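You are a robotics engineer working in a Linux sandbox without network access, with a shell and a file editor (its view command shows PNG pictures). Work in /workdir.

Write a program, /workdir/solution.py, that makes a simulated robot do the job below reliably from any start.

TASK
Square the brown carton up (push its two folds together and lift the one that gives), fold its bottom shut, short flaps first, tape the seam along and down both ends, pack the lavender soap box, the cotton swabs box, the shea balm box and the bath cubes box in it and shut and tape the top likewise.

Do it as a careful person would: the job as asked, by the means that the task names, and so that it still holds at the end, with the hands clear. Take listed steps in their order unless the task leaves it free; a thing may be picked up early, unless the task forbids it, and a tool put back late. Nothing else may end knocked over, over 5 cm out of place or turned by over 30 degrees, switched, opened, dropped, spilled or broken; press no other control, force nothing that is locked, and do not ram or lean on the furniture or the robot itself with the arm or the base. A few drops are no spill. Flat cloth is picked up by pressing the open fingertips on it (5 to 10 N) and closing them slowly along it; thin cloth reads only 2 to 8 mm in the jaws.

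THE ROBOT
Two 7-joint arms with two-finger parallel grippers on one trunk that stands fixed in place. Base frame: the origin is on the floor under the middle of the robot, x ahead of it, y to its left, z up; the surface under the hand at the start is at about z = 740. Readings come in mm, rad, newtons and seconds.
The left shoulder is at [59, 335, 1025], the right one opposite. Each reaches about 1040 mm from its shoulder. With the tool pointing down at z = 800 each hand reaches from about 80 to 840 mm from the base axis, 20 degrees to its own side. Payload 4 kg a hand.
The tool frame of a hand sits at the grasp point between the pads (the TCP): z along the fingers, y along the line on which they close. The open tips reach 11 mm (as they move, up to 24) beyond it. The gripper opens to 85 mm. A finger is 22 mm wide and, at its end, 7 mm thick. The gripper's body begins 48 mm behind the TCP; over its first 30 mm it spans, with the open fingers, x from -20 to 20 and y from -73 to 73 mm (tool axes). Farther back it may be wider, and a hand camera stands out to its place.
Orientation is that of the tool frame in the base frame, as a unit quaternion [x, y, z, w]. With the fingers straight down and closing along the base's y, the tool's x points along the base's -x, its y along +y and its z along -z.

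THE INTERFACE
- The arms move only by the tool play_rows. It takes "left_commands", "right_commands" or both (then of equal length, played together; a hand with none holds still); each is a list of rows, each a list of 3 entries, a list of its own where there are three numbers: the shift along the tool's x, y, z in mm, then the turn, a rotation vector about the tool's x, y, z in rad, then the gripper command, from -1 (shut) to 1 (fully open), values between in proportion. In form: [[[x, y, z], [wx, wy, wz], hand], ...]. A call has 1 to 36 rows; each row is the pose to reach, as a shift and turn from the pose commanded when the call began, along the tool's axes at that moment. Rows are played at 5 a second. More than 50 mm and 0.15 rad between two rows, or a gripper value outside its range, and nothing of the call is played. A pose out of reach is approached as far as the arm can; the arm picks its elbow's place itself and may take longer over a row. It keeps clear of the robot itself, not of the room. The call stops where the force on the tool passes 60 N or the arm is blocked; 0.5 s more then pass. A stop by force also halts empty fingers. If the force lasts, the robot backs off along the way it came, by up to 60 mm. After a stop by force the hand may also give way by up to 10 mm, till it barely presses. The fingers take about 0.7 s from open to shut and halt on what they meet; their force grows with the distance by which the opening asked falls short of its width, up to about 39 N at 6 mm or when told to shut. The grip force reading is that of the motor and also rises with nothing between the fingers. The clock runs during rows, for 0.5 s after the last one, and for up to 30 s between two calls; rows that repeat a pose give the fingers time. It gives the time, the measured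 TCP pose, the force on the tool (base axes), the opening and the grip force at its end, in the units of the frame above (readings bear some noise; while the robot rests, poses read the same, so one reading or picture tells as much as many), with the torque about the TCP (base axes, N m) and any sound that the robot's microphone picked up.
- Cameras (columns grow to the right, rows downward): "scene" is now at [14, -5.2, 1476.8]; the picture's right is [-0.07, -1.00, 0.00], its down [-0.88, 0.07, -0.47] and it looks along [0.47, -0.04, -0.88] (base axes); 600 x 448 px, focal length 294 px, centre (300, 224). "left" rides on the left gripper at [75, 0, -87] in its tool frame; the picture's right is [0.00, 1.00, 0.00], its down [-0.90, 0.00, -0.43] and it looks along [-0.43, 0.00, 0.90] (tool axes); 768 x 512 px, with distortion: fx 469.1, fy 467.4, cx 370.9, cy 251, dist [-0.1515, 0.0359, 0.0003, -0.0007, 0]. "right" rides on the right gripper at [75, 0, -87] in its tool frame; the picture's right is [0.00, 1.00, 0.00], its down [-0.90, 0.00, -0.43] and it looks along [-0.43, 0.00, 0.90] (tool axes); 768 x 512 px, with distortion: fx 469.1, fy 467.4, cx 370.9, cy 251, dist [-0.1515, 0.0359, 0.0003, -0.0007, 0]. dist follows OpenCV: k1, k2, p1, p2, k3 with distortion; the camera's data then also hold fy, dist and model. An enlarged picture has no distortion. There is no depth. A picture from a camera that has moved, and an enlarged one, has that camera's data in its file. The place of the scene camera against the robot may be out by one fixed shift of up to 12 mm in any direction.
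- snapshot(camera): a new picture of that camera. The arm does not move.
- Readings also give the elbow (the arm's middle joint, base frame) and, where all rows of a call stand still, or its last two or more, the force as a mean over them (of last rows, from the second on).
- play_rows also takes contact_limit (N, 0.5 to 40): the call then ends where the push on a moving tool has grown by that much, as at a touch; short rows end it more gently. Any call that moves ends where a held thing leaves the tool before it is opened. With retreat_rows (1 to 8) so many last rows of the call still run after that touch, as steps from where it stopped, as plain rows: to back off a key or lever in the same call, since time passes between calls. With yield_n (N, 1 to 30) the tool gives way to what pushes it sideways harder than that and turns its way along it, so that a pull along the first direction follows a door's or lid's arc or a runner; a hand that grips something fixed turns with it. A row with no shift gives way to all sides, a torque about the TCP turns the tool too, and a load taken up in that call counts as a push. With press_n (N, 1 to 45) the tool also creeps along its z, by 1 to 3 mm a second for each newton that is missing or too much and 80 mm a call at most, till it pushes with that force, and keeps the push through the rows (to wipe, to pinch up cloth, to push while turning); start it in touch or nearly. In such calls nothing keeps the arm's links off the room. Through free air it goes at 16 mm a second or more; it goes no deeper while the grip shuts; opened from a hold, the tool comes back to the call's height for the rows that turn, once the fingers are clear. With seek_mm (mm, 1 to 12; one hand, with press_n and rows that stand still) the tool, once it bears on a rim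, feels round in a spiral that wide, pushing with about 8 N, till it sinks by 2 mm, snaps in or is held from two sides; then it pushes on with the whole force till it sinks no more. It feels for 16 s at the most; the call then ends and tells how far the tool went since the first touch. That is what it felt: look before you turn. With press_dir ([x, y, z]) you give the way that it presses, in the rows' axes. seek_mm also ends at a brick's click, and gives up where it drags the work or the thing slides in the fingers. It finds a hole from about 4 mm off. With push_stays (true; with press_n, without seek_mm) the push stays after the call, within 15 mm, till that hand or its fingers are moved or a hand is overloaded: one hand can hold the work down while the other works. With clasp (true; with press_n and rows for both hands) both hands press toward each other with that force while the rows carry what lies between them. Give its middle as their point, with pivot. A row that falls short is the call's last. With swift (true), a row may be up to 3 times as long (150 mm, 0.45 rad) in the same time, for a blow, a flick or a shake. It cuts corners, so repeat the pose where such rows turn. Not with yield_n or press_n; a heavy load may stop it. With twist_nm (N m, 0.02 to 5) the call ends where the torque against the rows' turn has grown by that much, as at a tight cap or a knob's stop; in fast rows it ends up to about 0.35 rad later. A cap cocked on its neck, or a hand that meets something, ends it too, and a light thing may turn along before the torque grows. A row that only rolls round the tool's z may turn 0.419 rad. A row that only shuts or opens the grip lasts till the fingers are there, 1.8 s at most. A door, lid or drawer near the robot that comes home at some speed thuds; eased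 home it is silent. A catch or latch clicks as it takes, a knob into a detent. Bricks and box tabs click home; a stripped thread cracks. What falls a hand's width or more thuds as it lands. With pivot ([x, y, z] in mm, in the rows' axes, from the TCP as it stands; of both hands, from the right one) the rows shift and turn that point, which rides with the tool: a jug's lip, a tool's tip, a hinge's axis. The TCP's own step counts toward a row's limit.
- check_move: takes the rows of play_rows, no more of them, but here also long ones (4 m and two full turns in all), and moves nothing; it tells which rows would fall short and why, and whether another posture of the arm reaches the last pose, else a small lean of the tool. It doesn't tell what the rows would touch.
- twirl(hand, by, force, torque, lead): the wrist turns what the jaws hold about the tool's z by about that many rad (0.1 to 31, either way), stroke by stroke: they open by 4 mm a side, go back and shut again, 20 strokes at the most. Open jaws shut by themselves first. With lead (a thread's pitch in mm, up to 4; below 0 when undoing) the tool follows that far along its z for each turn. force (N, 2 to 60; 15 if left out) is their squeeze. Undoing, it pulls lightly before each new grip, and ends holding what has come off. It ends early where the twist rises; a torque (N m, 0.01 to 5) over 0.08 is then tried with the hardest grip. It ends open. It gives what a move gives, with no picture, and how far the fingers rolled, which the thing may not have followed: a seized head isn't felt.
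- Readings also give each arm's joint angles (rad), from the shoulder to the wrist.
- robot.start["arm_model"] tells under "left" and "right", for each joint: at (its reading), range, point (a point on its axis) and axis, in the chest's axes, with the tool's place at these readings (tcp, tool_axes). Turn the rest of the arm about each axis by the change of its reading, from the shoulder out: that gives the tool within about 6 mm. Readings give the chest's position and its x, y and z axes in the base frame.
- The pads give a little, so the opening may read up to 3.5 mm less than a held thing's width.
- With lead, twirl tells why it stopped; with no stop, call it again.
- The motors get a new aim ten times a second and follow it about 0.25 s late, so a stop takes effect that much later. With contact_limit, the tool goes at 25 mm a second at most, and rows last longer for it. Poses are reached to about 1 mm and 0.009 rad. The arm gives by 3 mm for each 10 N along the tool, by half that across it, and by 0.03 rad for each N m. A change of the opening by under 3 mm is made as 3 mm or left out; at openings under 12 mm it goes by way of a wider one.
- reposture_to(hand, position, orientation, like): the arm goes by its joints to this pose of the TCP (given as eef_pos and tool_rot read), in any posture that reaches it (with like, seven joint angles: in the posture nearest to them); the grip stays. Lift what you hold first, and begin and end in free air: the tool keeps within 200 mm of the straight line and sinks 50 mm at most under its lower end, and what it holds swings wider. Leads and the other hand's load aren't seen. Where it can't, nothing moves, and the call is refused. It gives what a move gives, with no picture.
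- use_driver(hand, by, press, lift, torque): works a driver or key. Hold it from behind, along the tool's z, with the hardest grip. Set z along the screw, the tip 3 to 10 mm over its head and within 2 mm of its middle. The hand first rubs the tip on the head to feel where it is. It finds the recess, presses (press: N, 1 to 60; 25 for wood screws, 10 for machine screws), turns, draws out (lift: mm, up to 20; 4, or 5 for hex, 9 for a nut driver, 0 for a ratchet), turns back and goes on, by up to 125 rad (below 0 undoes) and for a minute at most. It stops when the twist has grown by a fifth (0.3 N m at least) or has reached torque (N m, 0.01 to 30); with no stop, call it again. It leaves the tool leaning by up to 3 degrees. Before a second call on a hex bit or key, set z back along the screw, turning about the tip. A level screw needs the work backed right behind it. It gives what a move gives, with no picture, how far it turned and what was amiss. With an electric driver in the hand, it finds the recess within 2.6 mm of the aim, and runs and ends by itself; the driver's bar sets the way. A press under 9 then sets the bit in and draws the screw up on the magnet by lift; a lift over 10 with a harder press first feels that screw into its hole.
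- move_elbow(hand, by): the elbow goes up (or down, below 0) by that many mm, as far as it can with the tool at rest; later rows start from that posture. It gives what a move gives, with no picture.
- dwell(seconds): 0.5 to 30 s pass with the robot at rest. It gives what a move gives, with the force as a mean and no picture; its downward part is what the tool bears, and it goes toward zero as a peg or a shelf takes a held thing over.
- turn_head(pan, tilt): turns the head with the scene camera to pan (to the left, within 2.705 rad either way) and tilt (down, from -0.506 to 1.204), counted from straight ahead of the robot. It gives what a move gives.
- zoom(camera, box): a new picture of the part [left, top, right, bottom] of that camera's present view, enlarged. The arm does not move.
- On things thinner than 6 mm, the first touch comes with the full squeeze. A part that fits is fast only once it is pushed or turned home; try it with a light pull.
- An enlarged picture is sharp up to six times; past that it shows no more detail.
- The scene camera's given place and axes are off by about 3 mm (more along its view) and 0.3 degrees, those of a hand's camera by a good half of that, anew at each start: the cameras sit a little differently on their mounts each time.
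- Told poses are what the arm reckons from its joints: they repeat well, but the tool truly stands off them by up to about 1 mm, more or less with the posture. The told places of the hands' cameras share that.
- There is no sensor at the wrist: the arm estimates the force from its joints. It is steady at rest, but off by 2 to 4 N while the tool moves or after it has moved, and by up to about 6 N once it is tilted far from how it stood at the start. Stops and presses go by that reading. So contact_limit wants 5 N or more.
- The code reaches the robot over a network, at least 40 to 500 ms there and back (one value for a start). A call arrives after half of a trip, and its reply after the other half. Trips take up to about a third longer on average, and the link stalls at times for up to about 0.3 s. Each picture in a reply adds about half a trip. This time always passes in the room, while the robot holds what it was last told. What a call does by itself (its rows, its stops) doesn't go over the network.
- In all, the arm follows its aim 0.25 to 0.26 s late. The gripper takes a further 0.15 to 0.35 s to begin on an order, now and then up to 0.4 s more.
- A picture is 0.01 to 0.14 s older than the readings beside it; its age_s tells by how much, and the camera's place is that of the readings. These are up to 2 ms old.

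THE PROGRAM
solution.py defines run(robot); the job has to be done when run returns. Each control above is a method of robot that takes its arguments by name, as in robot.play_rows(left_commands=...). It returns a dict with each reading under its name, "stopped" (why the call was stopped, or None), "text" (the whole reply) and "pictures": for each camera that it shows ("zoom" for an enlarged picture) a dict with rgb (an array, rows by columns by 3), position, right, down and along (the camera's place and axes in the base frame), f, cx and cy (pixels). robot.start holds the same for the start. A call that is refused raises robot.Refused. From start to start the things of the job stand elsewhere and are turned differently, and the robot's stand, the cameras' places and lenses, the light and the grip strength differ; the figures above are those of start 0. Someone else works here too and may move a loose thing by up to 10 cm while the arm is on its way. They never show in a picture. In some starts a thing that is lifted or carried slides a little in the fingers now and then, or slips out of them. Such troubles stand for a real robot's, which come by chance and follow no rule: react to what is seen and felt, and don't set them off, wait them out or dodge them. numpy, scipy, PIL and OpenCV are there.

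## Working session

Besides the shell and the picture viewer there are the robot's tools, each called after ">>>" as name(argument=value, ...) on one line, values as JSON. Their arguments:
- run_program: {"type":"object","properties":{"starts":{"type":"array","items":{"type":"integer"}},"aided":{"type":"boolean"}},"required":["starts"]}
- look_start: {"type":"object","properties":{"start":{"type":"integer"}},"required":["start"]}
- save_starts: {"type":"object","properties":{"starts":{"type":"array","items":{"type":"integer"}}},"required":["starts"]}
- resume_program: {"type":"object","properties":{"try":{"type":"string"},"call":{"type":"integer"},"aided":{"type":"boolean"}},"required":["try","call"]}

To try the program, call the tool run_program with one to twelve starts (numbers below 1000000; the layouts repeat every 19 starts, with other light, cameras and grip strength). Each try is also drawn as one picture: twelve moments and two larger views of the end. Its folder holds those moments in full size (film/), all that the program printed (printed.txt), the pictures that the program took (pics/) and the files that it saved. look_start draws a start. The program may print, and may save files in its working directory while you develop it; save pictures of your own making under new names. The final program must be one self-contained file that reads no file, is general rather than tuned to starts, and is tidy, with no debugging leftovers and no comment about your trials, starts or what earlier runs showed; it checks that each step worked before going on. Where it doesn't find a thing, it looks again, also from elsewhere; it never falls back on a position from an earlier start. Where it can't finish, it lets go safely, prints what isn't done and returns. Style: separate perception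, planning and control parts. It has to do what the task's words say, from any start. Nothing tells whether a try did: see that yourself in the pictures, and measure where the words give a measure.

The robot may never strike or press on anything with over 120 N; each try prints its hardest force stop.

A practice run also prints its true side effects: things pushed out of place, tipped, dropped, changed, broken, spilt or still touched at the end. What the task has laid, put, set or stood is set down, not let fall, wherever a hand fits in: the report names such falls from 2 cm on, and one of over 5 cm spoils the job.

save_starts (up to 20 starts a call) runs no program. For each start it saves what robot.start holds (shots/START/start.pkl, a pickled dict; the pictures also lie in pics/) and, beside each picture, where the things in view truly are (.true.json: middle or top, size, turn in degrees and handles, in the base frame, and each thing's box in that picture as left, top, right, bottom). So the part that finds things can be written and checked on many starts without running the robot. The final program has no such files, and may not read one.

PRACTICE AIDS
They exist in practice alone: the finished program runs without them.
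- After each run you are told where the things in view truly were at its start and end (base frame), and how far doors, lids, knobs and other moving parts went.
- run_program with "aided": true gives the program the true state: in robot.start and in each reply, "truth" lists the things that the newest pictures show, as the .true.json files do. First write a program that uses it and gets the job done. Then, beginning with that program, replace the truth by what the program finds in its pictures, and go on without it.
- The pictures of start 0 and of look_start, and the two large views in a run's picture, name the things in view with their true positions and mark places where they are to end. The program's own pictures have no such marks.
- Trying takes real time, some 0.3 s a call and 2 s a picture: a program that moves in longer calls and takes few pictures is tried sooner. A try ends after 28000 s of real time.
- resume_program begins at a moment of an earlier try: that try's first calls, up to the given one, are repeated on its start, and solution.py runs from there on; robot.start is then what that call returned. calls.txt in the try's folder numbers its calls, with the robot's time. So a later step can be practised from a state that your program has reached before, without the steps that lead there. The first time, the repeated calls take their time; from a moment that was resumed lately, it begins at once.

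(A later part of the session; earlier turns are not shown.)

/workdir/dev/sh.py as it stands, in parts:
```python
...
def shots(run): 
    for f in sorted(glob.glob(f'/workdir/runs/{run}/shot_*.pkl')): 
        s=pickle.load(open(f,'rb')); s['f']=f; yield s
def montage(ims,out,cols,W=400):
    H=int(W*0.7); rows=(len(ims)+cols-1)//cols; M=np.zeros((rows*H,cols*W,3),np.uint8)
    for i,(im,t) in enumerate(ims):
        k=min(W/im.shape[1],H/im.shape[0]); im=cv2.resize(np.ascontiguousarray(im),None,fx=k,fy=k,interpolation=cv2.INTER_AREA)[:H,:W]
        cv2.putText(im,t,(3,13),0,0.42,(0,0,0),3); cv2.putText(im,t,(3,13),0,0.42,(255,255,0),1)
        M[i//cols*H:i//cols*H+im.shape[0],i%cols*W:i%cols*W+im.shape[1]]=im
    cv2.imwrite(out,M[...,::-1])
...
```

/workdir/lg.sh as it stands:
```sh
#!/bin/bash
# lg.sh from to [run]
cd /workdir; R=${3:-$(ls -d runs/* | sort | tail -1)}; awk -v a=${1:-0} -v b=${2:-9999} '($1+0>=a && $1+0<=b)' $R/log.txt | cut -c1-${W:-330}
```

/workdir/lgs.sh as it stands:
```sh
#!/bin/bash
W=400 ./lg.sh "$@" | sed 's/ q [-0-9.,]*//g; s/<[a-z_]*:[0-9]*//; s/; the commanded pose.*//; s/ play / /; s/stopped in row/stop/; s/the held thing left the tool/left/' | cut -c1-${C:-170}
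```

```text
truly, at the start (base frame, mm): brown carton middle [436.0, -191.0, 742.0], turned -91.0 degrees; lavender soap box middle [497.0, 135.0, 761.0], turned 134.0 degrees; brown carton inside top [391.0, -190.0, 818.0], turned -91.0 degrees; cotton swabs box middle [341.0, 109.0, 764.0], turned 134.0 degrees; shea balm box middle [435.0, 199.0, 764.0], turned 134.0 degrees; bath cubes box middle [403.0, 45.0, 762.0], turned 134.0 degrees; grey goods tray middle [419.0, 122.0, 746.0], turned 134.0 degrees; brown carton back wall middle [432.0, -341.0, 751.0], turned to 178.0 degrees (shut 90.0, open 0.0); brown carton back top flap middle [521.0, -343.0, 751.0], turned to 0.0 degrees (shut 90.0, open 0.0); carton leaflet middle [693.0, -295.0, 873.0], turned -81.0 degrees; brown carton back bottom flap middle [343.0, -339.0, 751.0], turned to 0.0 degrees (shut 90.0, open 0.0); brown carton front top flap middle [525.0, -193.0, 742.0], turned to 0.0 degrees (shut 90.0, open 0.0); brown carton left wall middle [437.0, -156.0, 748.0], turned to 2.0 degrees (shut 90.0, open 0.0); brown carton left top flap middle [521.0, -158.0, 748.0], turned to 0.0 degrees (shut 90.0, open 0.0); brown carton front bottom flap middle [347.0, -189.0, 742.0], turned to 0.0 degrees (shut 90.0, open 0.0); brown carton left bottom flap middle [352.0, -154.0, 748.0], turned to 0.0 degrees (shut 90.0, open 0.0)
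truly, at the end (base frame, mm): brown carton middle [459.0, -249.0, 792.0], turned -130.0 degrees; red tape gun middle [379.0, -553.0, 769.0], turned -4.0 degrees; brown carton right top flap middle [353.0, -257.0, 839.0], turned to 89.7 degrees (shut 90.0, open 0.0); brown carton right wall middle [329.0, -286.0, 792.0], turned to 89.8 degrees (shut 90.0, open 0.0); brown carton front top flap middle [430.0, -224.0, 843.0], turned to 90.0 degrees (shut 90.0, open 0.0); grey goods tray middle [419.0, 122.0, 746.0], turned 134.0 degrees; brown carton back top flap middle [370.0, -175.0, 843.0], turned to 90.0 degrees (shut 90.0, open 0.0); carton leaflet middle [693.0, -295.0, 873.0], turned -81.0 degrees; brown carton left top flap middle [447.0, -143.0, 839.0], turned to 89.7 degrees (shut 90.0, open 0.0); brown carton back wall middle [341.0, -151.0, 792.0], turned to 90.2 degrees (shut 90.0, open 0.0)
truly, parts that move: brown carton back wall turns from 90 (shut) to 0 (open) degrees: 178 at the start, 45 to 178 on the way, 90.2 at the end; brown carton back top flap turns from 90 (shut) to 0 (open) degrees: 0 at the start, -0.4 to 90 on the way, 90 at the end; brown carton back bottom flap turns from 90 (shut) to 0 (open) degrees: 0 at the start, -0.2 to 90.3 on the way, 90 at the end; brown carton front top flap turns from 90 (shut) to 0 (open) degrees: 0 at the start, -0.5 to 90 on the way, 90 at the end; brown carton left wall turns from 90 (shut) to 0 (open) degrees: 2 at the start, 2 to 135 on the way, 89.8 at the end; brown carton left top flap turns from 90 (shut) to 0 (open) degrees: 0 at the start, 0 to 90.7 on the way, 89.7 at the end; brown carton front bottom flap turns from 90 (shut) to 0 (open) degrees: 0 at the start, 0 to 90.2 on the way, 90 at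 the end; brown carton left bottom flap turns from 90 (shut) to 0 (open) degrees: 0 at the start, 0 to 92.4 on the way, 89.7 at the end
6    > carton (429 -182 -91.5) tube 2 [0, 0, 0] err [-8.4 -6.9 -0.5] [e0.36 c0.66 n136 s32 [ 429.2 -182.5  -91.5] 0.2s]
47    > carton (318 -254 -95.3) tube 100 [0, 0, 0] err [29.5  1.6 -0.3] [e0.38 c0.00 n164 s30 [ 318.  -253.5  -95.3] 1.1s]
s17=366 s18=368 1184s real

start 203: the program ran to its end; ended at 774 s after 350 calls; force stops 0; side effects: none; picture: runs/062_start203/film.png
truly, at the start (base frame, mm): brown carton middle [441.0, -168.0, 742.0], turned -72.0 degrees; lavender soap box middle [566.0, 48.0, 761.0], turned 68.0 degrees; brown carton inside top [399.0, -182.0, 818.0], turned -72.0 degrees; cotton swabs box middle [478.0, 179.0, 764.0], turned 68.0 degrees; shea balm box middle [599.0, 132.0, 764.0], turned 68.0 degrees; bath cubes box middle [445.0, 96.0, 762.0], turned 68.0 degrees; brown carton back wall middle [487.0, -311.0, 751.0], turned to 178.0 degrees (shut 90.0, open 0.0); brown carton back bottom flap middle [403.0, -338.0, 751.0], turned to 0.0 degrees (shut 90.0, open 0.0); brown carton back top flap middle [572.0, -283.0, 751.0], turned to 0.0 degrees (shut 90.0, open 0.0); grey goods tray middle [522.0, 114.0, 746.0], turned 68.0 degrees; brown carton front bottom flap middle [357.0, -195.0, 742.0], turned to 0.0 degrees (shut 90.0, open 0.0); brown carton left wall middle [430.0, -135.0, 748.0], turned to 2.0 degrees (shut 90.0, open 0.0); brown carton front top flap middle [526.0, -141.0, 742.0], turned to 0.0 degrees (shut 90.0, open 0.0); brown carton left bottom flap middle [349.0, -161.0, 748.0], turned to 0.0 degrees (shut 90.0, open 0.0); brown carton left top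 flap middle [511.0, -108.0, 748.0], turned to 0.0 degrees (shut 90.0, open 0.0); red tape gun middle [473.0, -555.0, 769.0], turned -1.0 degrees
truly, at the end (base frame, mm): brown carton middle [509.0, -218.0, 792.0], turned -139.0 degrees; red tape gun middle [471.0, -555.0, 769.0], turned -2.0 degrees; brown carton right top flap middle [403.0, -208.0, 839.0], turned to 89.7 degrees (shut 90.0, open 0.0); grey goods tray middle [522.0, 114.0, 746.0], turned 68.0 degrees; brown carton right wall middle [374.0, -233.0, 792.0], turned to 90.0 degrees (shut 90.0, open 0.0); brown carton front top flap middle [484.0, -189.0, 843.0], turned to 90.0 degrees (shut 90.0, open 0.0); brown carton back top flap middle [434.0, -130.0, 843.0], turned to 90.0 degrees (shut 90.0, open 0.0)
truly, parts that move: brown carton back wall turns from 90 (shut) to 0 (open) degrees: 178 at the start, 45 to 178 on the way, 90 at the end; brown carton back bottom flap turns from 90 (shut) to 0 (open) degrees: 0 at the start, 0 to 90.1 on the way, 90 at the end; brown carton back top flap turns from 90 (shut) to 0 (open) degrees: 0 at the start, -0.1 to 90 on the way, 90 at the end; brown carton front bottom flap turns from 90 (shut) to 0 (open) degrees: 0 at the start, 0 to 90.1 on the way, 90 at the end; brown carton left wall turns from 90 (shut) to 0 (open) degrees: 2 at the start, 2 to 135 on the way, 90 at the end; brown carton front top flap turns from 90 (shut) to 0 (open) degrees: 0 at the start, -0.5 to 90 on the way, 90 at the end; brown carton left bottom flap turns from 90 (shut) to 0 (open) degrees: 0 at the start, 0 to 92.2 on the way, 89.7 at the end; brown carton left top flap turns from 90 (shut) to 0 (open) degrees: 0 at the start, 0 to 90.3 on the way, 89.7 at the end
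6    > carton (432 -164 -72.0) tube 2 [0, 0, 0] err [-6.7 -7.6 -0. ] [e0.30 c0.81 n135 s35 [ 431.8 -164.   -72. ] 0.2s]
s17=348 s18=350 1101s real

start 204: the program ran to its end; ended at 822 s after 353 calls; force stops 0; side effects: none; picture: runs/062_start204/film.png
truly, at the start (base frame, mm): brown carton middle [440.0, -129.0, 742.0], turned -61.0 degrees; lavender soap box middle [665.0, 184.0, 761.0], turned 82.0 degrees; brown carton inside top [401.0, -150.0, 818.0], turned -61.0 degrees; cotton swabs box middle [549.0, 292.0, 764.0], turned 82.0 degrees; shea balm box middle [678.0, 273.0, 764.0], turned 82.0 degrees; bath cubes box middle [536.0, 203.0, 762.0], turned 82.0 degrees; brown carton back wall middle [512.0, -260.0, 751.0], turned to 178.0 degrees (shut 90.0, open 0.0); brown carton back top flap middle [590.0, -218.0, 751.0], turned to 0.0 degrees (shut 90.0, open 0.0); brown carton front top flap middle [518.0, -86.0, 742.0], turned to 0.0 degrees (shut 90.0, open 0.0); brown carton left wall middle [423.0, -98.0, 748.0], turned to 2.0 degrees (shut 90.0, open 0.0); brown carton left top flap middle [498.0, -57.0, 748.0], turned to 0.0 degrees (shut 90.0, open 0.0); brown carton back bottom flap middle [434.0, -303.0, 751.0], turned to 0.0 degrees (shut 90.0, open 0.0); brown carton front bottom flap middle [362.0, -171.0, 742.0], turned to 0.0 degrees (shut 90.0, open 0.0); grey goods tray middle [607.0, 238.0, 746.0], turned 82.0 degrees; brown carton left bottom flap middle [349.0, -138.0, 748.0], turned to 0.0 degrees (shut 90.0, open 0.0); carton leaflet middle [835.0, -141.0, 873.0], turned -101.0 degrees
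truly, at the end (base frame, mm): brown carton middle [510.0, -169.0, 792.0], turned -140.0 degrees; red tape gun middle [515.0, -499.0, 769.0], turned 11.0 degrees; grey goods tray middle [607.0, 238.0, 746.0], turned 82.0 degrees; brown carton right top flap middle [404.0, -158.0, 839.0], turned to 89.7 degrees (shut 90.0, open 0.0); brown carton right wall middle [375.0, -182.0, 792.0], turned to 89.9 degrees (shut 90.0, open 0.0); brown carton front top flap middle [485.0, -140.0, 843.0], turned to 90.0 degrees (shut 90.0, open 0.0)
truly, parts that move: brown carton back wall turns from 90 (shut) to 0 (open) degrees: 178 at the start, 45 to 178 on the way, 90.1 at the end; brown carton back top flap turns from 90 (shut) to 0 (open) degrees: 0 at the start, 0 to 90 on the way, 90 at the end; brown carton front top flap turns from 90 (shut) to 0 (open) degrees: 0 at the start, -0.4 to 90 on the way, 90 at the end; brown carton left wall turns from 90 (shut) to 0 (open) degrees: 2 at the start, 2 to 135 on the way, 89.9 at the end; brown carton left top flap turns from 90 (shut) to 0 (open) degrees: 0 at the start, 0 to 90.7 on the way, 89.7 at the end; brown carton back bottom flap turns from 90 (shut) to 0 (open) degrees: 0 at the start, -0.5 to 90.2 on the way, 90 at the end; brown carton front bottom flap turns from 90 (shut) to 0 (open) degrees: 0 at the start, 0 to 90.2 on the way, 90 at the end; brown carton left bottom flap turns from 90 (shut) to 0 (open) degrees: 0 at the start, 0 to 92.6 on the way, 89.7 at the end
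s17=351 s18=353 1147s real

start 205: the program ran to its end; ended at 952 s after 389 calls; force stops 0; side effects: none; picture: runs/062_start205/film.png
truly, at the start (base frame, mm): brown carton middle [479.0, -196.0, 742.0], turned -69.0 degrees; lavender soap box middle [633.0, 250.0, 761.0], turned -164.0 degrees; brown carton inside top [437.0, -212.0, 818.0], turned -69.0 degrees; cotton swabs box middle [582.0, 101.0, 764.0], turned -164.0 degrees; shea balm box middle [546.0, 226.0, 764.0], turned -164.0 degrees; bath cubes box middle [668.0, 125.0, 762.0], turned -164.0 degrees; brown carton back bottom flap middle [450.0, -368.0, 751.0], turned to 0.0 degrees (shut 90.0, open 0.0); brown carton back wall middle [533.0, -336.0, 751.0], turned to 178.0 degrees (shut 90.0, open 0.0); brown carton front bottom flap middle [396.0, -228.0, 742.0], turned to 0.0 degrees (shut 90.0, open 0.0); brown carton left bottom flap middle [387.0, -194.0, 748.0], turned to 0.0 degrees (shut 90.0, open 0.0); brown carton left wall middle [466.0, -164.0, 748.0], turned to 2.0 degrees (shut 90.0, open 0.0); brown carton back top flap middle [616.0, -304.0, 751.0], turned to 0.0 degrees (shut 90.0, open 0.0); brown carton front top flap middle [561.0, -164.0, 742.0], turned to 0.0 degrees (shut 90.0, open 0.0); brown carton left top flap middle [545.0, -133.0, 748.0], turned to 0.0 degrees (shut 90.0, open 0.0); grey goods tray middle [607.0, 176.0, 746.0], turned -164.0 degrees; red tape gun middle [504.0, -544.0, 769.0], turned -19.0 degrees
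truly, at the end (base frame, mm): brown carton middle [511.0, -179.0, 792.0], turned -140.0 degrees; red tape gun middle [501.0, -545.0, 769.0], turned -20.0 degrees; grey goods tray middle [607.0, 176.0, 746.0], turned -164.0 degrees; brown carton right top flap middle [405.0, -168.0, 839.0], turned to 89.7 degrees (shut 90.0, open 0.0); brown carton right wall middle [376.0, -192.0, 792.0], turned to 89.7 degrees (shut 90.0, open 0.0); brown carton front top flap middle [487.0, -150.0, 843.0], turned to 90.0 degrees (shut 90.0, open 0.0)
truly, parts that move: brown carton back bottom flap turns from 90 (shut) to 0 (open) degrees: 0 at the start, -0.1 to 90.3 on the way, 90 at the end; brown carton back wall turns from 90 (shut) to 0 (open) degrees: 178 at the start, 45 to 178 on the way, 90.3 at the end; brown carton front bottom flap turns from 90 (shut) to 0 (open) degrees: 0 at the start, 0 to 90.3 on the way, 90 at the end; brown carton left bottom flap turns from 90 (shut) to 0 (open) degrees: 0 at the start, 0 to 92 on the way, 89.7 at the end; brown carton left wall turns from 90 (shut) to 0 (open) degrees: 2 at the start, 2 to 135 on the way, 89.7 at the end; brown carton back top flap turns from 90 (shut) to 0 (open) degrees: 0 at the start, -0.2 to 90.1 on the way, 90 at the end; brown carton front top flap turns from 90 (shut) to 0 (open) degrees: 0 at the start, -0.3 to 90 on the way, 90 at the end; brown carton left top flap turns from 90 (shut) to 0 (open) degrees: 0 at the start, 0 to 90.8 on the way, 89.7 at the end
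216    > box cott(606 138 195.1)40 err [-2.3 23.7 -0.9] [e0.16 c0.72 n60 s37  0.3s]
TROUBLE call 216 the cotton swabs box was moved ['pack:2261', 'take_box:2208']
TROUBLE call 272 the left hand has lost its hold ['put_in:2237', 'move:1650', '_check_loads:1535']
TROUBLE call 326 the right hand has lost its hold ['lift:1678', 'move:1650', '_check_loads:1535']
s17=387 s18=389 1267s real

start 207: the program ran to its end; ended at 811 s after 351 calls; force stops 0; side effects: none; picture: runs/062_start207/film.png
truly, at the start (base frame, mm): brown carton middle [482.0, -231.0, 742.0], turned -73.0 degrees; lavender soap box middle [557.0, 128.0, 761.0], turned 149.0 degrees; brown carton inside top [439.0, -244.0, 818.0], turned -73.0 degrees; cotton swabs box middle [414.0, 62.0, 764.0], turned 149.0 degrees; shea balm box middle [480.0, 174.0, 764.0], turned 149.0 degrees; bath cubes box middle [491.0, 16.0, 762.0], turned 149.0 degrees; grey goods tray middle [486.0, 95.0, 746.0], turned 149.0 degrees; brown carton left wall middle [471.0, -198.0, 748.0], turned to 2.0 degrees (shut 90.0, open 0.0); brown carton left bottom flap middle [390.0, -223.0, 748.0], turned to 0.0 degrees (shut 90.0, open 0.0); brown carton front bottom flap middle [397.0, -258.0, 742.0], turned to 0.0 degrees (shut 90.0, open 0.0); brown carton back wall middle [527.0, -374.0, 751.0], turned to 178.0 degrees (shut 90.0, open 0.0); brown carton left top flap middle [552.0, -172.0, 748.0], turned to 0.0 degrees (shut 90.0, open 0.0); brown carton front top flap middle [567.0, -205.0, 742.0], turned to 0.0 degrees (shut 90.0, open 0.0); brown carton back bottom flap middle [442.0, -401.0, 751.0], turned to 0.0 degrees (shut 90.0, open 0.0); brown carton back top flap middle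 [611.0, -348.0, 751.0], turned to 0.0 degrees (shut 90.0, open 0.0); carton leaflet middle [803.0, -227.0, 873.0], turned -94.0 degrees
truly, at the end (base frame, mm): brown carton middle [470.0, -250.0, 792.0], turned -130.0 degrees; red tape gun middle [484.0, -652.0, 769.0], turned -15.0 degrees; brown carton right top flap middle [364.0, -257.0, 839.0], turned to 89.7 degrees (shut 90.0, open 0.0); brown carton right wall middle [339.0, -286.0, 792.0], turned to 89.9 degrees (shut 90.0, open 0.0); brown carton front top flap middle [440.0, -225.0, 843.0], turned to 89.9 degrees (shut 90.0, open 0.0); grey goods tray middle [486.0, 95.0, 746.0], turned 149.0 degrees; brown carton back top flap middle [381.0, -176.0, 843.0], turned to 90.0 degrees (shut 90.0, open 0.0); brown carton left top flap middle [458.0, -144.0, 839.0], turned to 89.7 degrees (shut 90.0, open 0.0); brown carton back wall middle [352.0, -151.0, 792.0], turned to 90.1 degrees (shut 90.0, open 0.0)
truly, parts that move: brown carton left wall turns from 90 (shut) to 0 (open) degrees: 2 at the start, 2 to 135 on the way, 89.9 at the end; brown carton left bottom flap turns from 90 (shut) to 0 (open) degrees: 0 at the start, 0 to 91.8 on the way, 89.7 at the end; brown carton front bottom flap turns from 90 (shut) to 0 (open) degrees: 0 at the start, 0 to 90.2 on the way, 90 at the end; brown carton back wall turns from 90 (shut) to 0 (open) degrees: 178 at the start, 45 to 178 on the way, 90.1 at the end; brown carton left top flap turns from 90 (shut) to 0 (open) degrees: 0 at the start, 0 to 90.7 on the way, 89.7 at the end; brown carton front top flap turns from 90 (shut) to 0 (open) degrees: 0 at the start, -0.6 to 90 on the way, 89.9 at the end; brown carton back bottom flap turns from 90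 (shut) to 0 (open) degrees: 0 at the start, 0 to 90.1 on the way, 90 at the end; brown carton back top flap turns from 90 (shut) to 0 (open) degrees: 0 at the start, -0.2 to 90 on the way, 90 at the end
7    > carton (481 -222 -72.3) tube 2 [0, 0, 0] err [-9.4  1.8  0.7] [e0.37 c0.66 n133 s33 [ 481.  -221.5  -72.3] 0.2s]
s17=349 s18=351 1150s real
```

```bash
cd /workdir; grep -n '> align' runs/062_start195/log.txt | head -3 | cut -c1-260; grep -n '> survey' -A2 runs/062_start195/log.txt | cut -c1-220; ./lgs.sh 30 56 runs/062_start202 | cut -c1-200; grep '> carton' runs/062_start202/log.txt | sed -n 2,8p | cut -c1-200
```

```text
15:   > align None  [e0.36 c0.69 n109 s31 [ 548.5 -189.   -56.2] 0.2s] [e0.36 c0.80 n105 s27 [ 545.2 -194.2  -56. ] 0.3s] shift [0. 0. 0.]
26:   > align (545 -193 -56.1) err [ 0.6 -0.9 -0.1] [e0.44 c0.73 n106 s42 [ 544.5 -191.5  -56.2] 0.3s] [e0.37 c0.92 n105 s32 [ 544.8 -194.5  -56. ] 0.3s] [e0.49 c0.73 n131 s54 [-3.  -3.   4.5] 0.2s] shift [-3.  -3.   4.5]
81:   > align (485 -99 -139.6) err [-0.4 -0.   0.3] [e0.40 c0.00 n193 s38 [ 484.8  -98.8 -139.6] 0.5s] [e0.38 c0.00 n219 s39 [-0.5  2.   1.2] 0.3s] shift [-3.5 -1.   5.8]
8:   > survey (544 -186 -56.1) (550 -554 9.7)   (350 -188 0.0) (550 -554 9.7) (596 184 -17.2) (794 -311 -73.3)
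9-8 0s zoom look:1799<survey:1813 BBF=0 FBF=0 LBF=0 BW=178 F[545.0, -192.0, 742.0] y-56.0 t0
10-   > carton (545 -189 -56.2) tube 2 [0, 0, 0] err [-2.7  1.8 -0.2] [e0.45 c0.58 n131 s39 [ 545.  -188.8  -56.2] 0.2s]
30 82s lift_fold:1859 |l 334,-74,765 e 0.3,-1.2,-0.4 F 3,3,-3 |r 301,-299,914 e -0.3,0.2,1.8 F -2,-3,6
31 87s move lift_fold:1859 by 28 |l 334,-74,766 e -0.2,-1.7,-0.1 F 1,3,-3
32 88s lift_fold:1859 |l 334,-73,766 e 0.1,-1.4,-0.2 F 0,2,-2 |r 302,-292,914 e -0.5,0.7,2.0 F -2,-2,4
33 90s move lift_fold:1859 by 14 |l 334,-73,766 e 0.3,-1.2,-0.4 F -0,0,-2
34 91s lift_fold:1859 |l 334,-73,767 e 0.2,-1.9,0.2 F 1,2,-2 |r 303,-280,913 e -0.2,0.2,1.4 F -2,-3,6
35 93s fold_past_square:1864 |r 304,-277,906 e 0.1,1.6,5.9 F -6,-4,18 op 71.2/12
36 95s fold_past_square:1866 |l 337,-42,807 e -0.4,-1.8,0.5 F 1,-0,-1
37 98s move fold_past_square:1866 by -53 |l 337,-42,806 e -0.6,-1.8,-0.3 F 0,0,-1
38 99s fold_past_square:1866 |l 346,42,932 e -0.7,-1.0,0.5 F -1,-0,-0
39 101s fold_past_square:1868 |r 308,-240,893 e 0.0,0.0,0.0 F 0,-1,4 ## stop 9 (right hand): left
40 108s repo fold_past_square:1868 |l 346,42,931 e 0.0,-0.2,-0.2 F 0,-1,-2
41 113s fold_past_square:1868 |l 346,43,931 e -0.3,-0.0,-0.0 F -1,-0,-1 |r 319,-191,853 e 6.1,-0.5,8.3 F 8,-8,29 op 84.4/20
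42 114s fold_past_square:1870 |r 312,-203,865 e 0.0,0.0,0.0 F 0,1,2 ## stop 6 (right hand): left
43 119s fold_past_square:1870 |l 346,43,931 e -0.2,-0.1,-0.0 F -1,-0,-1 |r 300,-307,917 e -0.0,-0.0,1.0 F 1,0,2
44 121s fold_past_square:1873 |r 290,-407,986 e 0.0,-0.8,-0.1 F 0,0,-0
45 124s move aside:1793 by 83 |r 291,-407,985 e 0.8,-0.1,-0.3 F 1,0,-0
46 129s aside:1793 |l 460,341,1036 e -0.2,0.7,1.0 F 1,-2,-1 |r 430,-520,1034 e 0.3,-0.5,-0.7 F 0,1,0
47 0s zoom look:1799 BBF=0 RBF=0 BTF=0 FTF=0 RTF=0 BW=90 RW=89 F[319.0, -224.0, 742.0] y-95.0 t0
48 135s quarter_turn:1912 |l 335,-61,911 e 0.9,-0.4,-0.7 F 0,-0,-1 |r 301,-420,912 e -0.1,-0.1,-0.0 F 1,-0,1
49 139s move quarter_turn:1914 by 348 |r 302,-420,912 e 0.4,0.1,-0.3 F 0,-0,0
50 0s zoom confirm:1803 BBF=0 LBF=0 RBF=0 BTF=0 LTF=0 RTF=0 BW=90 LW=89 RW=89 F[319.0, -224.0, 742.0] y-95.0 t0
51 141s clasp:1892 |l 333,-83,822 e 0.2,0.6,-0.0 F 2,-2,-1 |r 304,-397,822 e 0.1,0.2,-0.4 F 1,1,0
52 142s clasp:1893 |l 331,-102,822 e 0.3,-0.4,0.1 F 0,-0,-1 |r 306,-379,822 e 0.8,0.2,-0.5 F -0,-0,-0
53 144s clasp:1894 |l 328,-108,822 e -1.4,3.2,0.2 F 0,11,1 op 68.9/4 |r 307,-373,821 e 1.3,-3.7,-0.8 F 2,-7,1
54 151s clasp:1897 |l 337,-72,890 e 0.7,3.4,0.8 F 1,9,-1 |r 310,-337,888 e 0.6,-3.8,-0.8 F 1,-10,-0
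55 154s move clasp:1897 by 252 |l 338,-72,889 e 1.0,3.5,-0.1 F 1,9,-0
56 156s clasp:1897 |l 338,-68,878 e 1.2,3.6,0.1 F 1,7,0 |r 310,-333,876 e -0.3,-3.5,-1.5 F -1,-8,0
   > carton_moved False  [e0.42 c0.80 n95 s32 [ 436.2 -192.2  -91.6] 0.2s]
   > carton (320 -200 -96.1) tube 2 [0, 0, 0] err [ 0.7  0.6 -0.1] [e0.40 c0.84 n109 s37 [ 320.5 -199.8  -96.1] 0.2s]
   > carton (318 -254 -95.3) tube 100 [0, 0, 0] err [29.5  1.6 -0.3] [e0.38 c0.00 n164 s30 [ 318.  -253.5  -95.3] 1.1s]
   > carton_moved False  [e0.38 c0.00 n164 s30 [ 317.8 -256.   -95.2] 0.4s]
   > carton (318 -200 -95.7) inverted 86 [0, 0, 0] err [ 0.9  0.6 -0.1] [e0.34 c0.00 n218 s32 [ 318.5 -200.5  -95.7] 0.7s]
   > carton_moved False  [e0.36 c0.00 n213 s35 [ 318.5 -200.5  -95.7] 0.5s]
   > carton (402 -189 -134.7) inverted 87 [0, 0, 0] err [-0.2  0.9  0.1] [e0.36 c0.00 n215 s35 [ 401.8 -189.  -134.7] 0.4s]
```

```bash
cd /workdir/dev; cat > m18.py <<'E'
exec(open('/workdir/dev/p.py').read())
ims=[]
for r,ns in (('062_start190',(352,353)),('062_start195',(11,12,256)),('062_start202',(47,))):
    for s in shots(r):
        if s['n'] in ns or (r.endswith('190') and s['tag'][0]=='untaped' and 345<s['n']<356): ims.append((s['picture']['rgb'][...,:3],f"{r[9:]} {s['n']} {s['tag'][0]} {s['camera']}"))
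montage(ims[:6],'/tmp/a.png',3,520)
E
python3 m18.py
```

```text
(no output)
```

View /tmp/a.png

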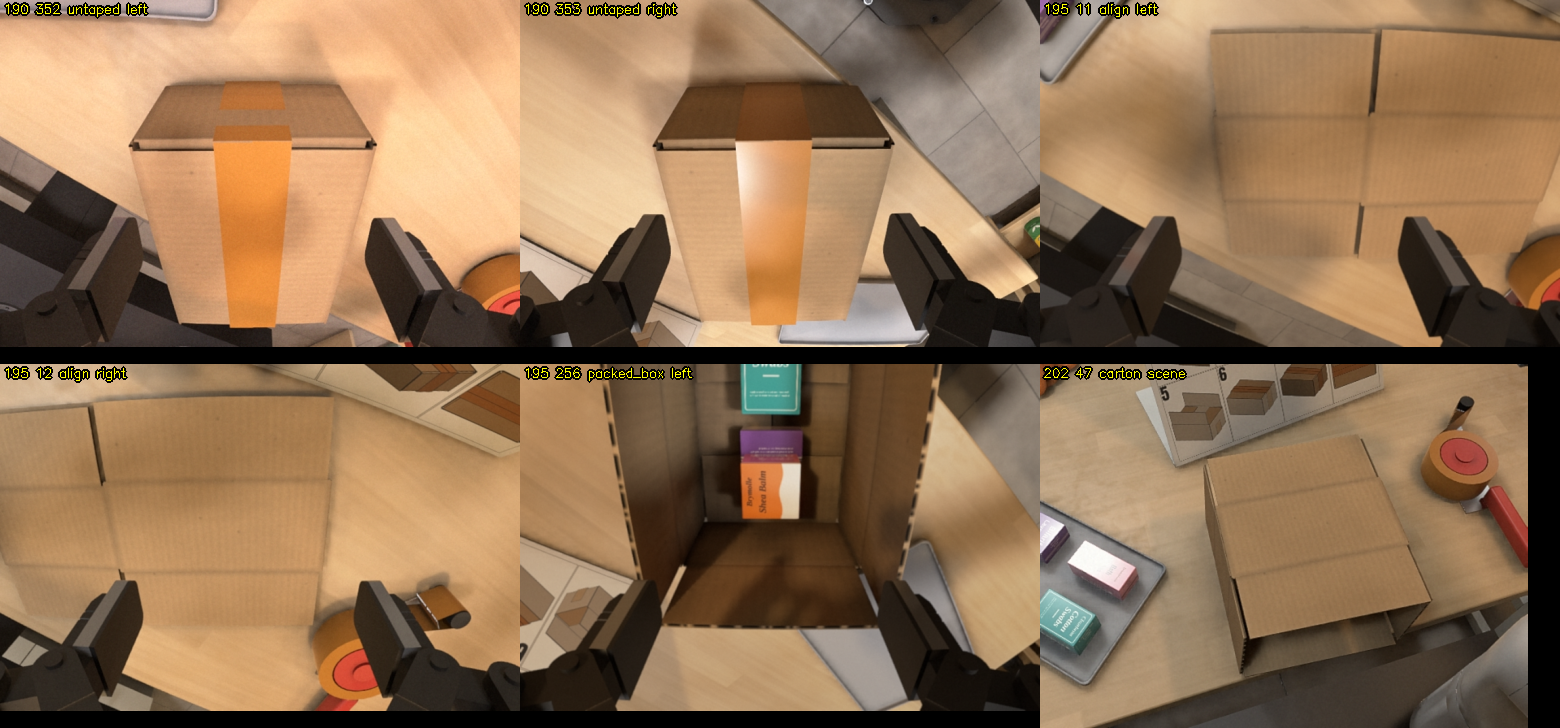

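```bash
cd /workdir && wc -l dev/s/*.py && cat mk2.sh && cat dev/s/0_base.py
```

```text
   364 dev/s/0_base.py
   312 dev/s/1_a_view.py
   119 dev/s/1_b_models.py
    65 dev/s/1_c_find.py
   215 dev/s/1_d_sight.py
   414 dev/s/2_plan.py
   228 dev/s/3_control.py
   561 dev/s/4_job.py
  2278 total
#!/bin/bash
# mk2.sh 'CFG lines' : development build
cd /workdir; printf '%s\n' "$@" > dev/cfg.py; cat $(ls dev/s/*.py | sort) dev/h.py > solution.py; python3 -m py_compile solution.py
"""Square a flat carton up, shut and tape its bottom, pack four boxes, shut and tape its top.

The file has five parts: geometry, perception, planning, control and the job itself.
Lengths are in mm and angles in degrees unless a name says otherwise; places are in the base frame.
"""
import itertools
import re
from contextlib import suppress
from dataclasses import dataclass, replace
from functools import lru_cache, partial

import cv2
import numpy as np
from scipy import ndimage, optimize
from scipy.spatial import distance
from scipy.spatial.transform import Rotation

# ======================================================================================
# Geometry
# ======================================================================================

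X, Y, Z = np.eye(3)
TABLE = 740.0
HANDS = ("left", "right")

# The carton. Heights count from the table it stands on.
BOARD = 3.5
HALF_LONG, HALF_SHORT = 110.0, 75.0             # from the middle to the hinges
OUT_LONG, OUT_SHORT = HALF_LONG + BOARD, HALF_SHORT + BOARD
WALL, FLAP = 101.0, 76.0
SHORT_DROP = 4.0                                # the short flaps are hinged this much lower
RIM_INVERTED = FLAP + WALL                      # the upper hinges while it stands on its top flaps
RIM_UPRIGHT = BOARD + WALL                      # and while it stands on its taped bottom
FLOOR = 2 * BOARD
FLAT_LEFT, FLAT_RIGHT = -HALF_LONG, HALF_LONG + 2 * HALF_SHORT
FLAT_HALF = WALL / 2 + FLAP

# The tape gun in its own frame: x to the nose, z up as it lies, origin in its middle plane.
GUN_PLANE = 29.0
GUN_GRIP = np.array([-45.0, -16.5, 5.0])
GUN_ROLLER = np.array([142.5, -48.5, 0.0])
GUN_HUB = np.array([36.5, 10.0, 0.0])
GUN_BUTT = np.array([-150.0, -16.5, 0.0])
ROLLER_RADIUS, ROLL_RADIUS, HANDLE_WIDTH, TAPE_HALF = 12.0, 54.0, 22.0, 24.0

# The goods: width, length and height.
GOODS = {
    "lavender soap box": (56.0, 85.0, 34.0),
    "cotton swabs box": (50.0, 80.0, 40.0),
    "shea balm box": (48.0, 48.0, 40.0),
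    "bath cubes box": (42.0, 90.0, 36.0),
}
TRAY_FLOOR = 4.0

# The hand.
FULL_GAP = 85.0
PAD_HALF, PAD_THICK = 11.0, 6.5
ARM_RADIUS = 48.0
HAND_CAMERA = np.array([75.0, 0.0, -87.0])


class Trouble(Exception):
    """A step did not work."""


def unit(v):
    v = np.asarray(v, float)
    return v / np.linalg.norm(v)


def sin(angle):
    return np.sin(np.radians(angle))


def cos(angle):
    return np.cos(np.radians(angle))


def ramp(x, start, end):
    """0 at start, 1 at end, and level beyond them."""
    return float(np.clip((x - start) / (end - start), 0, 1))


def wrap(angle, period=360.0):
    return (angle + period / 2) % period - period / 2


def spin(axis, angle):
    return Rotation.from_rotvec(unit(axis) * np.radians(angle)).as_matrix()


def spin_between(a, b):
    """The least rotation that takes one unit vector to another."""
    normal = np.cross(a, b)
    if np.linalg.norm(normal) < 1e-9:
        return np.eye(3)
    return spin(normal, np.degrees(np.arctan2(np.linalg.norm(normal), a @ b)))


def line_distance(points, a, b):
    share = np.clip(np.sum((points - a) * (b - a), -1) / np.sum((b - a) ** 2, -1), 0, 1)
    return np.linalg.norm(points - a - share[..., None] * (b - a), axis=-1)


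def axes(z, x):
    """The rotation whose third column is z and whose first is nearest to x."""
    z = unit(z)
    x = unit(x - z * (x @ z))
    return np.column_stack([x, np.cross(z, x), z])


def leaning(out, tilt, camera):
    """A hand that points down, its wrist leaning toward `out`, with its camera toward `camera`."""
    return spin(np.cross(Z, out), tilt) @ axes(-Z, camera)


def tip_length(gap):
    """How far the fingertips reach beyond the TCP at this opening."""
    return 11 + 13.5 * np.sqrt(max(0.0, 1 - (gap / FULL_GAP) ** 2))


@dataclass(frozen=True)
class Place:
    """Where a thing stands on the table: u is its own x axis, w its own y axis."""
    x: float
    y: float
    yaw: float

    @property
    def u(self):
        return np.array([cos(self.yaw), sin(self.yaw), 0.0])

    @property
    def w(self):
        return np.cross(Z, self.u)

    @property
    def frame(self):
        return np.column_stack([self.u, self.w, Z])

    @property
    def values(self):
        return np.array([self.x, self.y, self.yaw])

    def at(self, u=0.0, w=0.0, height=0.0):
        return np.array([self.x, self.y, TABLE + height]) + u * self.u + w * self.w

    def local(self, points):
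        """The u and w of points (x, y)."""
        return (points[..., :2] - (self.x, self.y)) @ self.frame[:2, :2]

    def spread(self, points):
        """The x and y of points (u, w)."""
        return (self.x, self.y) + points @ self.frame[:2, :2].T

    def outside(self, points, u0, u1, w0, w1):
        """How far points (x, y) are outside a rectangle; below zero inside it."""
        beyond = np.maximum((u0, w0) - self.local(points), self.local(points) - (u1, w1))
        return np.linalg.norm(np.maximum(beyond, 0), axis=-1) + np.minimum(beyond.max(-1), 0)

    def shifted(self, u=0.0, w=0.0, turn=0.0):
        return Place(*self.at(u, w)[:2], self.yaw + turn)

    def toward(self, other, share):
        return Place(self.x + share * (other.x - self.x), self.y + share * (other.y - self.y),
                     self.yaw + share * wrap(other.yaw - self.yaw))

    def distance(self, other):
        return float(np.hypot(self.x - other.x, self.y - other.y))

    def near(self, other, reach, angle):
        return self.distance(other) <= reach and abs(wrap(self.yaw - other.yaw)) <= angle


@dataclass(frozen=True)
class Shape:
    """How the carton is folded. Its Place is under its middle, or as a tube under the middle of its lowest wall."""
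    stand: str                          # "tube", "inverted", "lying" or "upright"
    wall: float = 90.0                  # the angle between the end walls and the long walls
    flaps: tuple = (0.0, 0.0, 0.0)      # how far the near long, the far long and the short flaps on top are folded in

    @property
    def rim(self):
        return RIM_INVERTED if self.stand == "inverted" else RIM_UPRIGHT

    def folded(self):
        return Shape(self.stand, flaps=(45.0, 45.0, 87.0))

    def shut(self):
        return Shape(self.stand, flaps=(90.0, 90.0, 90.0))

    def variants(self, step):
        """The shapes in which one of the angles that only springiness sets is a step more or less."""
        near, far, short = self.flaps
        if self.stand == "tube" or self.stand == "inverted" and not any(self.flaps):
            return [replace(self, wall=self.wall + change) for change in (-step, step) if 8 < self.wall + change < 105]
        return [replace(self, flaps=flaps) for change in (-step, step)
                for flaps, angle in (((near + change, far, short), near), ((near, far + change, short), far))
                if 0 < angle < 90 and 0 < angle + change < 90]

    def folding_stages(self):
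        return [Shape(self.stand, flaps=flaps) for flaps in ((0, 0, 0), (0, 0, 45), (45, 0, 87), (45, 45, 87))]


FLAT, TUBE = Shape("tube", 2.0), Shape("tube", 86.0)
HALF_OPEN = [Shape("tube", angle) for angle in (16.0, 32.0, 50.0, 68.0)]
INVERTED, LYING, UPRIGHT = Shape("inverted"), Shape("lying"), Shape("upright")


@dataclass(frozen=True)
class Box:
    """One of the goods as it stands: size is along its u, along its w and upward; base is its height over the table."""
    name: str
    place: Place
    size: tuple
    base: float

    @property
    def top(self):
        return self.base + self.size[2]

    def turned(self, quarters):
        """The same box with its axes counted from another side."""
        width, length, height = self.size
        size = (length, width, height) if quarters % 2 else self.size
        return replace(self, place=self.place.shifted(turn=90 * quarters), size=size)

    def clearance(self, points):
        return self.place.outside(points, -self.size[0] / 2, self.size[0] / 2, -self.size[1] / 2, self.size[1] / 2)

    def within(self, carton):
        return carton.outside(self.place.at(), -HALF_LONG, HALF_LONG, -HALF_SHORT, HALF_SHORT) < 0


@dataclass(frozen=True, eq=False)
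class Pose:
    """A TCP position, the tool's axes as columns, and the opening of the fingers."""
    p: np.ndarray
    R: np.ndarray
    gap: float

    @staticmethod
    def touching(point, R, gap, x=0.0, y=0.0):
        """The pose that puts the spot (x, y) of the fingertips' end plane on the point."""
        return Pose(point - R @ np.array([x, y, tip_length(gap)]), R, gap)

    def moved(self, shift):
        return replace(self, p=self.p + shift)

    def opened(self, gap):
        return replace(self, gap=gap)

    def level(self, z):
        return self.moved((z - self.p[2]) * Z)

    def turn_to(self, other):
        """The rotation vector to another pose, in this one's axes (rad)."""
        return Rotation.from_matrix(self.R.T @ other.R).as_rotvec()

    def toward(self, other, share):
        turn = Rotation.from_rotvec(share * self.turn_to(other)).as_matrix()
        return Pose(self.p + share * (other.p - self.p), self.R @ turn, other.gap)


class ArmModel:
    """The kinematics of one arm, from the model that the robot tells."""

    def __init__(self, start, hand):
        told = start["arm_model"][hand]
        origin, chest = np.array(start["chest position"]), np.array(start["chest axes"]).T
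        self.side = 1 if hand == "left" else -1
        self.zero = np.array(told["at"])
        self.low, self.high = np.array(told["range"]).T
        self.points = np.array(told["point"]) @ chest.T + origin
        self.joint_axes = np.array([unit(a) for a in told["axis"]]) @ chest.T
        self.tcp = chest @ np.array(told["tcp"]) + origin
        self.tool = Rotation.from_matrix(chest @ np.array(told["tool_axes"]).T).as_matrix()
        self.shoulder, elbow, wrist = self.points[[1, 3, 5]]
        self.upper, self.fore = np.linalg.norm(elbow - self.shoulder), np.linalg.norm(wrist - elbow)
        self.hand = np.linalg.norm(self.tcp - wrist)

    def forward(self, q):
        """The TCP, the tool's axes, and a point and the axis of each joint."""
        R, t, points, joint_axes = np.eye(3), np.zeros(3), [], []
        turns = Rotation.from_rotvec(self.joint_axes * (q - self.zero)[:, None]).as_matrix()
        for point, axis, turn in zip(self.points, self.joint_axes, turns):
            points.append(R @ point + t)
            joint_axes.append(R @ axis)
            t, R = t + R @ (point - turn @ point), R @ turn
        return R @ self.tcp + t, R @ self.tool, np.array(points), np.array(joint_axes)

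    def follow(self, q, pose, limited=True):
        """The joints after the least motion from q toward the pose, and whether they get there."""
        for _ in range(20):
            p, R, points, joint_axes = self.forward(q)
            error = np.r_[(pose.p - p) / 300, Rotation.from_matrix(pose.R @ R.T).as_rotvec()]
            if np.linalg.norm(error) < 1e-3:
                return q, True
            J = np.vstack([np.cross(joint_axes, p - points).T / 300, joint_axes.T])
            dq = J.T @ np.linalg.solve(J @ J.T + 1e-3 * np.eye(6), error)
            q = q + dq * min(1.0, 0.4 / np.abs(dq).max())
            if limited:
                q = np.clip(q, self.low, self.high)
        return q, False

    def elbows(self, wrists, swivels):
        """The elbow for each wrist point and each swivel from straight up toward the arm's own side."""
        line = wrists - self.shoulder
        span = np.linalg.norm(line, axis=-1, keepdims=True)
        line = line / span
        span = np.clip(span, abs(self.upper - self.fore) + 1, self.upper + self.fore - 1)
        up = Z - line * line[..., 2:]
        up /= np.linalg.norm(up, axis=-1, keepdims=True)
        out = self.side * np.cross(up, line)
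        along = (self.upper ** 2 + span ** 2 - self.fore ** 2) / (2 * span)
        radius = np.sqrt(self.upper ** 2 - along ** 2)
        swing = cos(swivels)[:, None] * up[..., None, :] + sin(swivels)[:, None] * out[..., None, :]
        return (self.shoulder + along * line)[..., None, :] + radius[..., None] * swing

    def swivel(self, points):
        """The elbow's swivel, from the points of the joints."""
        up, out, down = self.elbows(points[5], np.array([0.0, 90.0, 180.0]))
        middle = (up + down) / 2
        return np.degrees(np.arctan2((points[3] - middle) @ (out - middle), (points[3] - middle) @ (up - middle)))

    def margin(self, q, avoid=()):
        """How far a posture is from the joints' limits, a straight wrist, an awkward elbow and some balls (rad)."""
        points = self.forward(q)[2]
        limits = np.minimum(q - self.low, self.high - q) + 0.08 * (np.arange(7) == 3)
        elbow = min(q[1] - 0.1, np.radians(self.swivel(points) + 4), (points[3, 2] - TABLE - 170) / 150)
        room = [(line_distance(point, points[3], points[5]) - ARM_RADIUS - radius) / 150 for point, radius in avoid]
        return min(limits.min(), q[5] - 0.15, elbow, *room)

    def margins_along(self, q, poses, avoid=()):
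        """The margin at each pose as the arm follows them from q; -1 from where it falls short."""
        result = np.full(len(poses), -1.0)
        for i, pose in enumerate(poses):
            q, reached = self.follow(q, pose)
            if not reached:
                break
            result[i] = self.margin(q, avoid)
        return result

    def usual(self, pose):
        """A posture for the pose with the elbow up and out and the wrist unwound."""
        q = np.array([-0.6, 0.55, -1.1, 1.5, 0.5, 1.4, 0.0])
        return self.follow(q, pose)[0]

    def swung(self, q, pose):
        """The postures that the elbow can swing to with the tool at rest, as (swivel, joints)."""
        found = []
        for way in (1, -1):
            now = q
            for _ in range(24):
                p, _, points, joint_axes = self.forward(now)
                free = np.linalg.svd(np.vstack([np.cross(joint_axes, p - points).T / 300, joint_axes.T]))[2][-1]
                gain = self.swivel(self.forward(now + 0.01 * free)[2]) - self.swivel(points)
                now, reached = self.follow(now + 0.2 * way * np.sign(gain) * free, pose)
                swivel = self.swivel(self.forward(now)[2])
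                if not reached or (swivel > 100 if way > 0 else swivel < 5):
                    break
                if swivel >= 5:
                    found.append((swivel, now))
        return found
```

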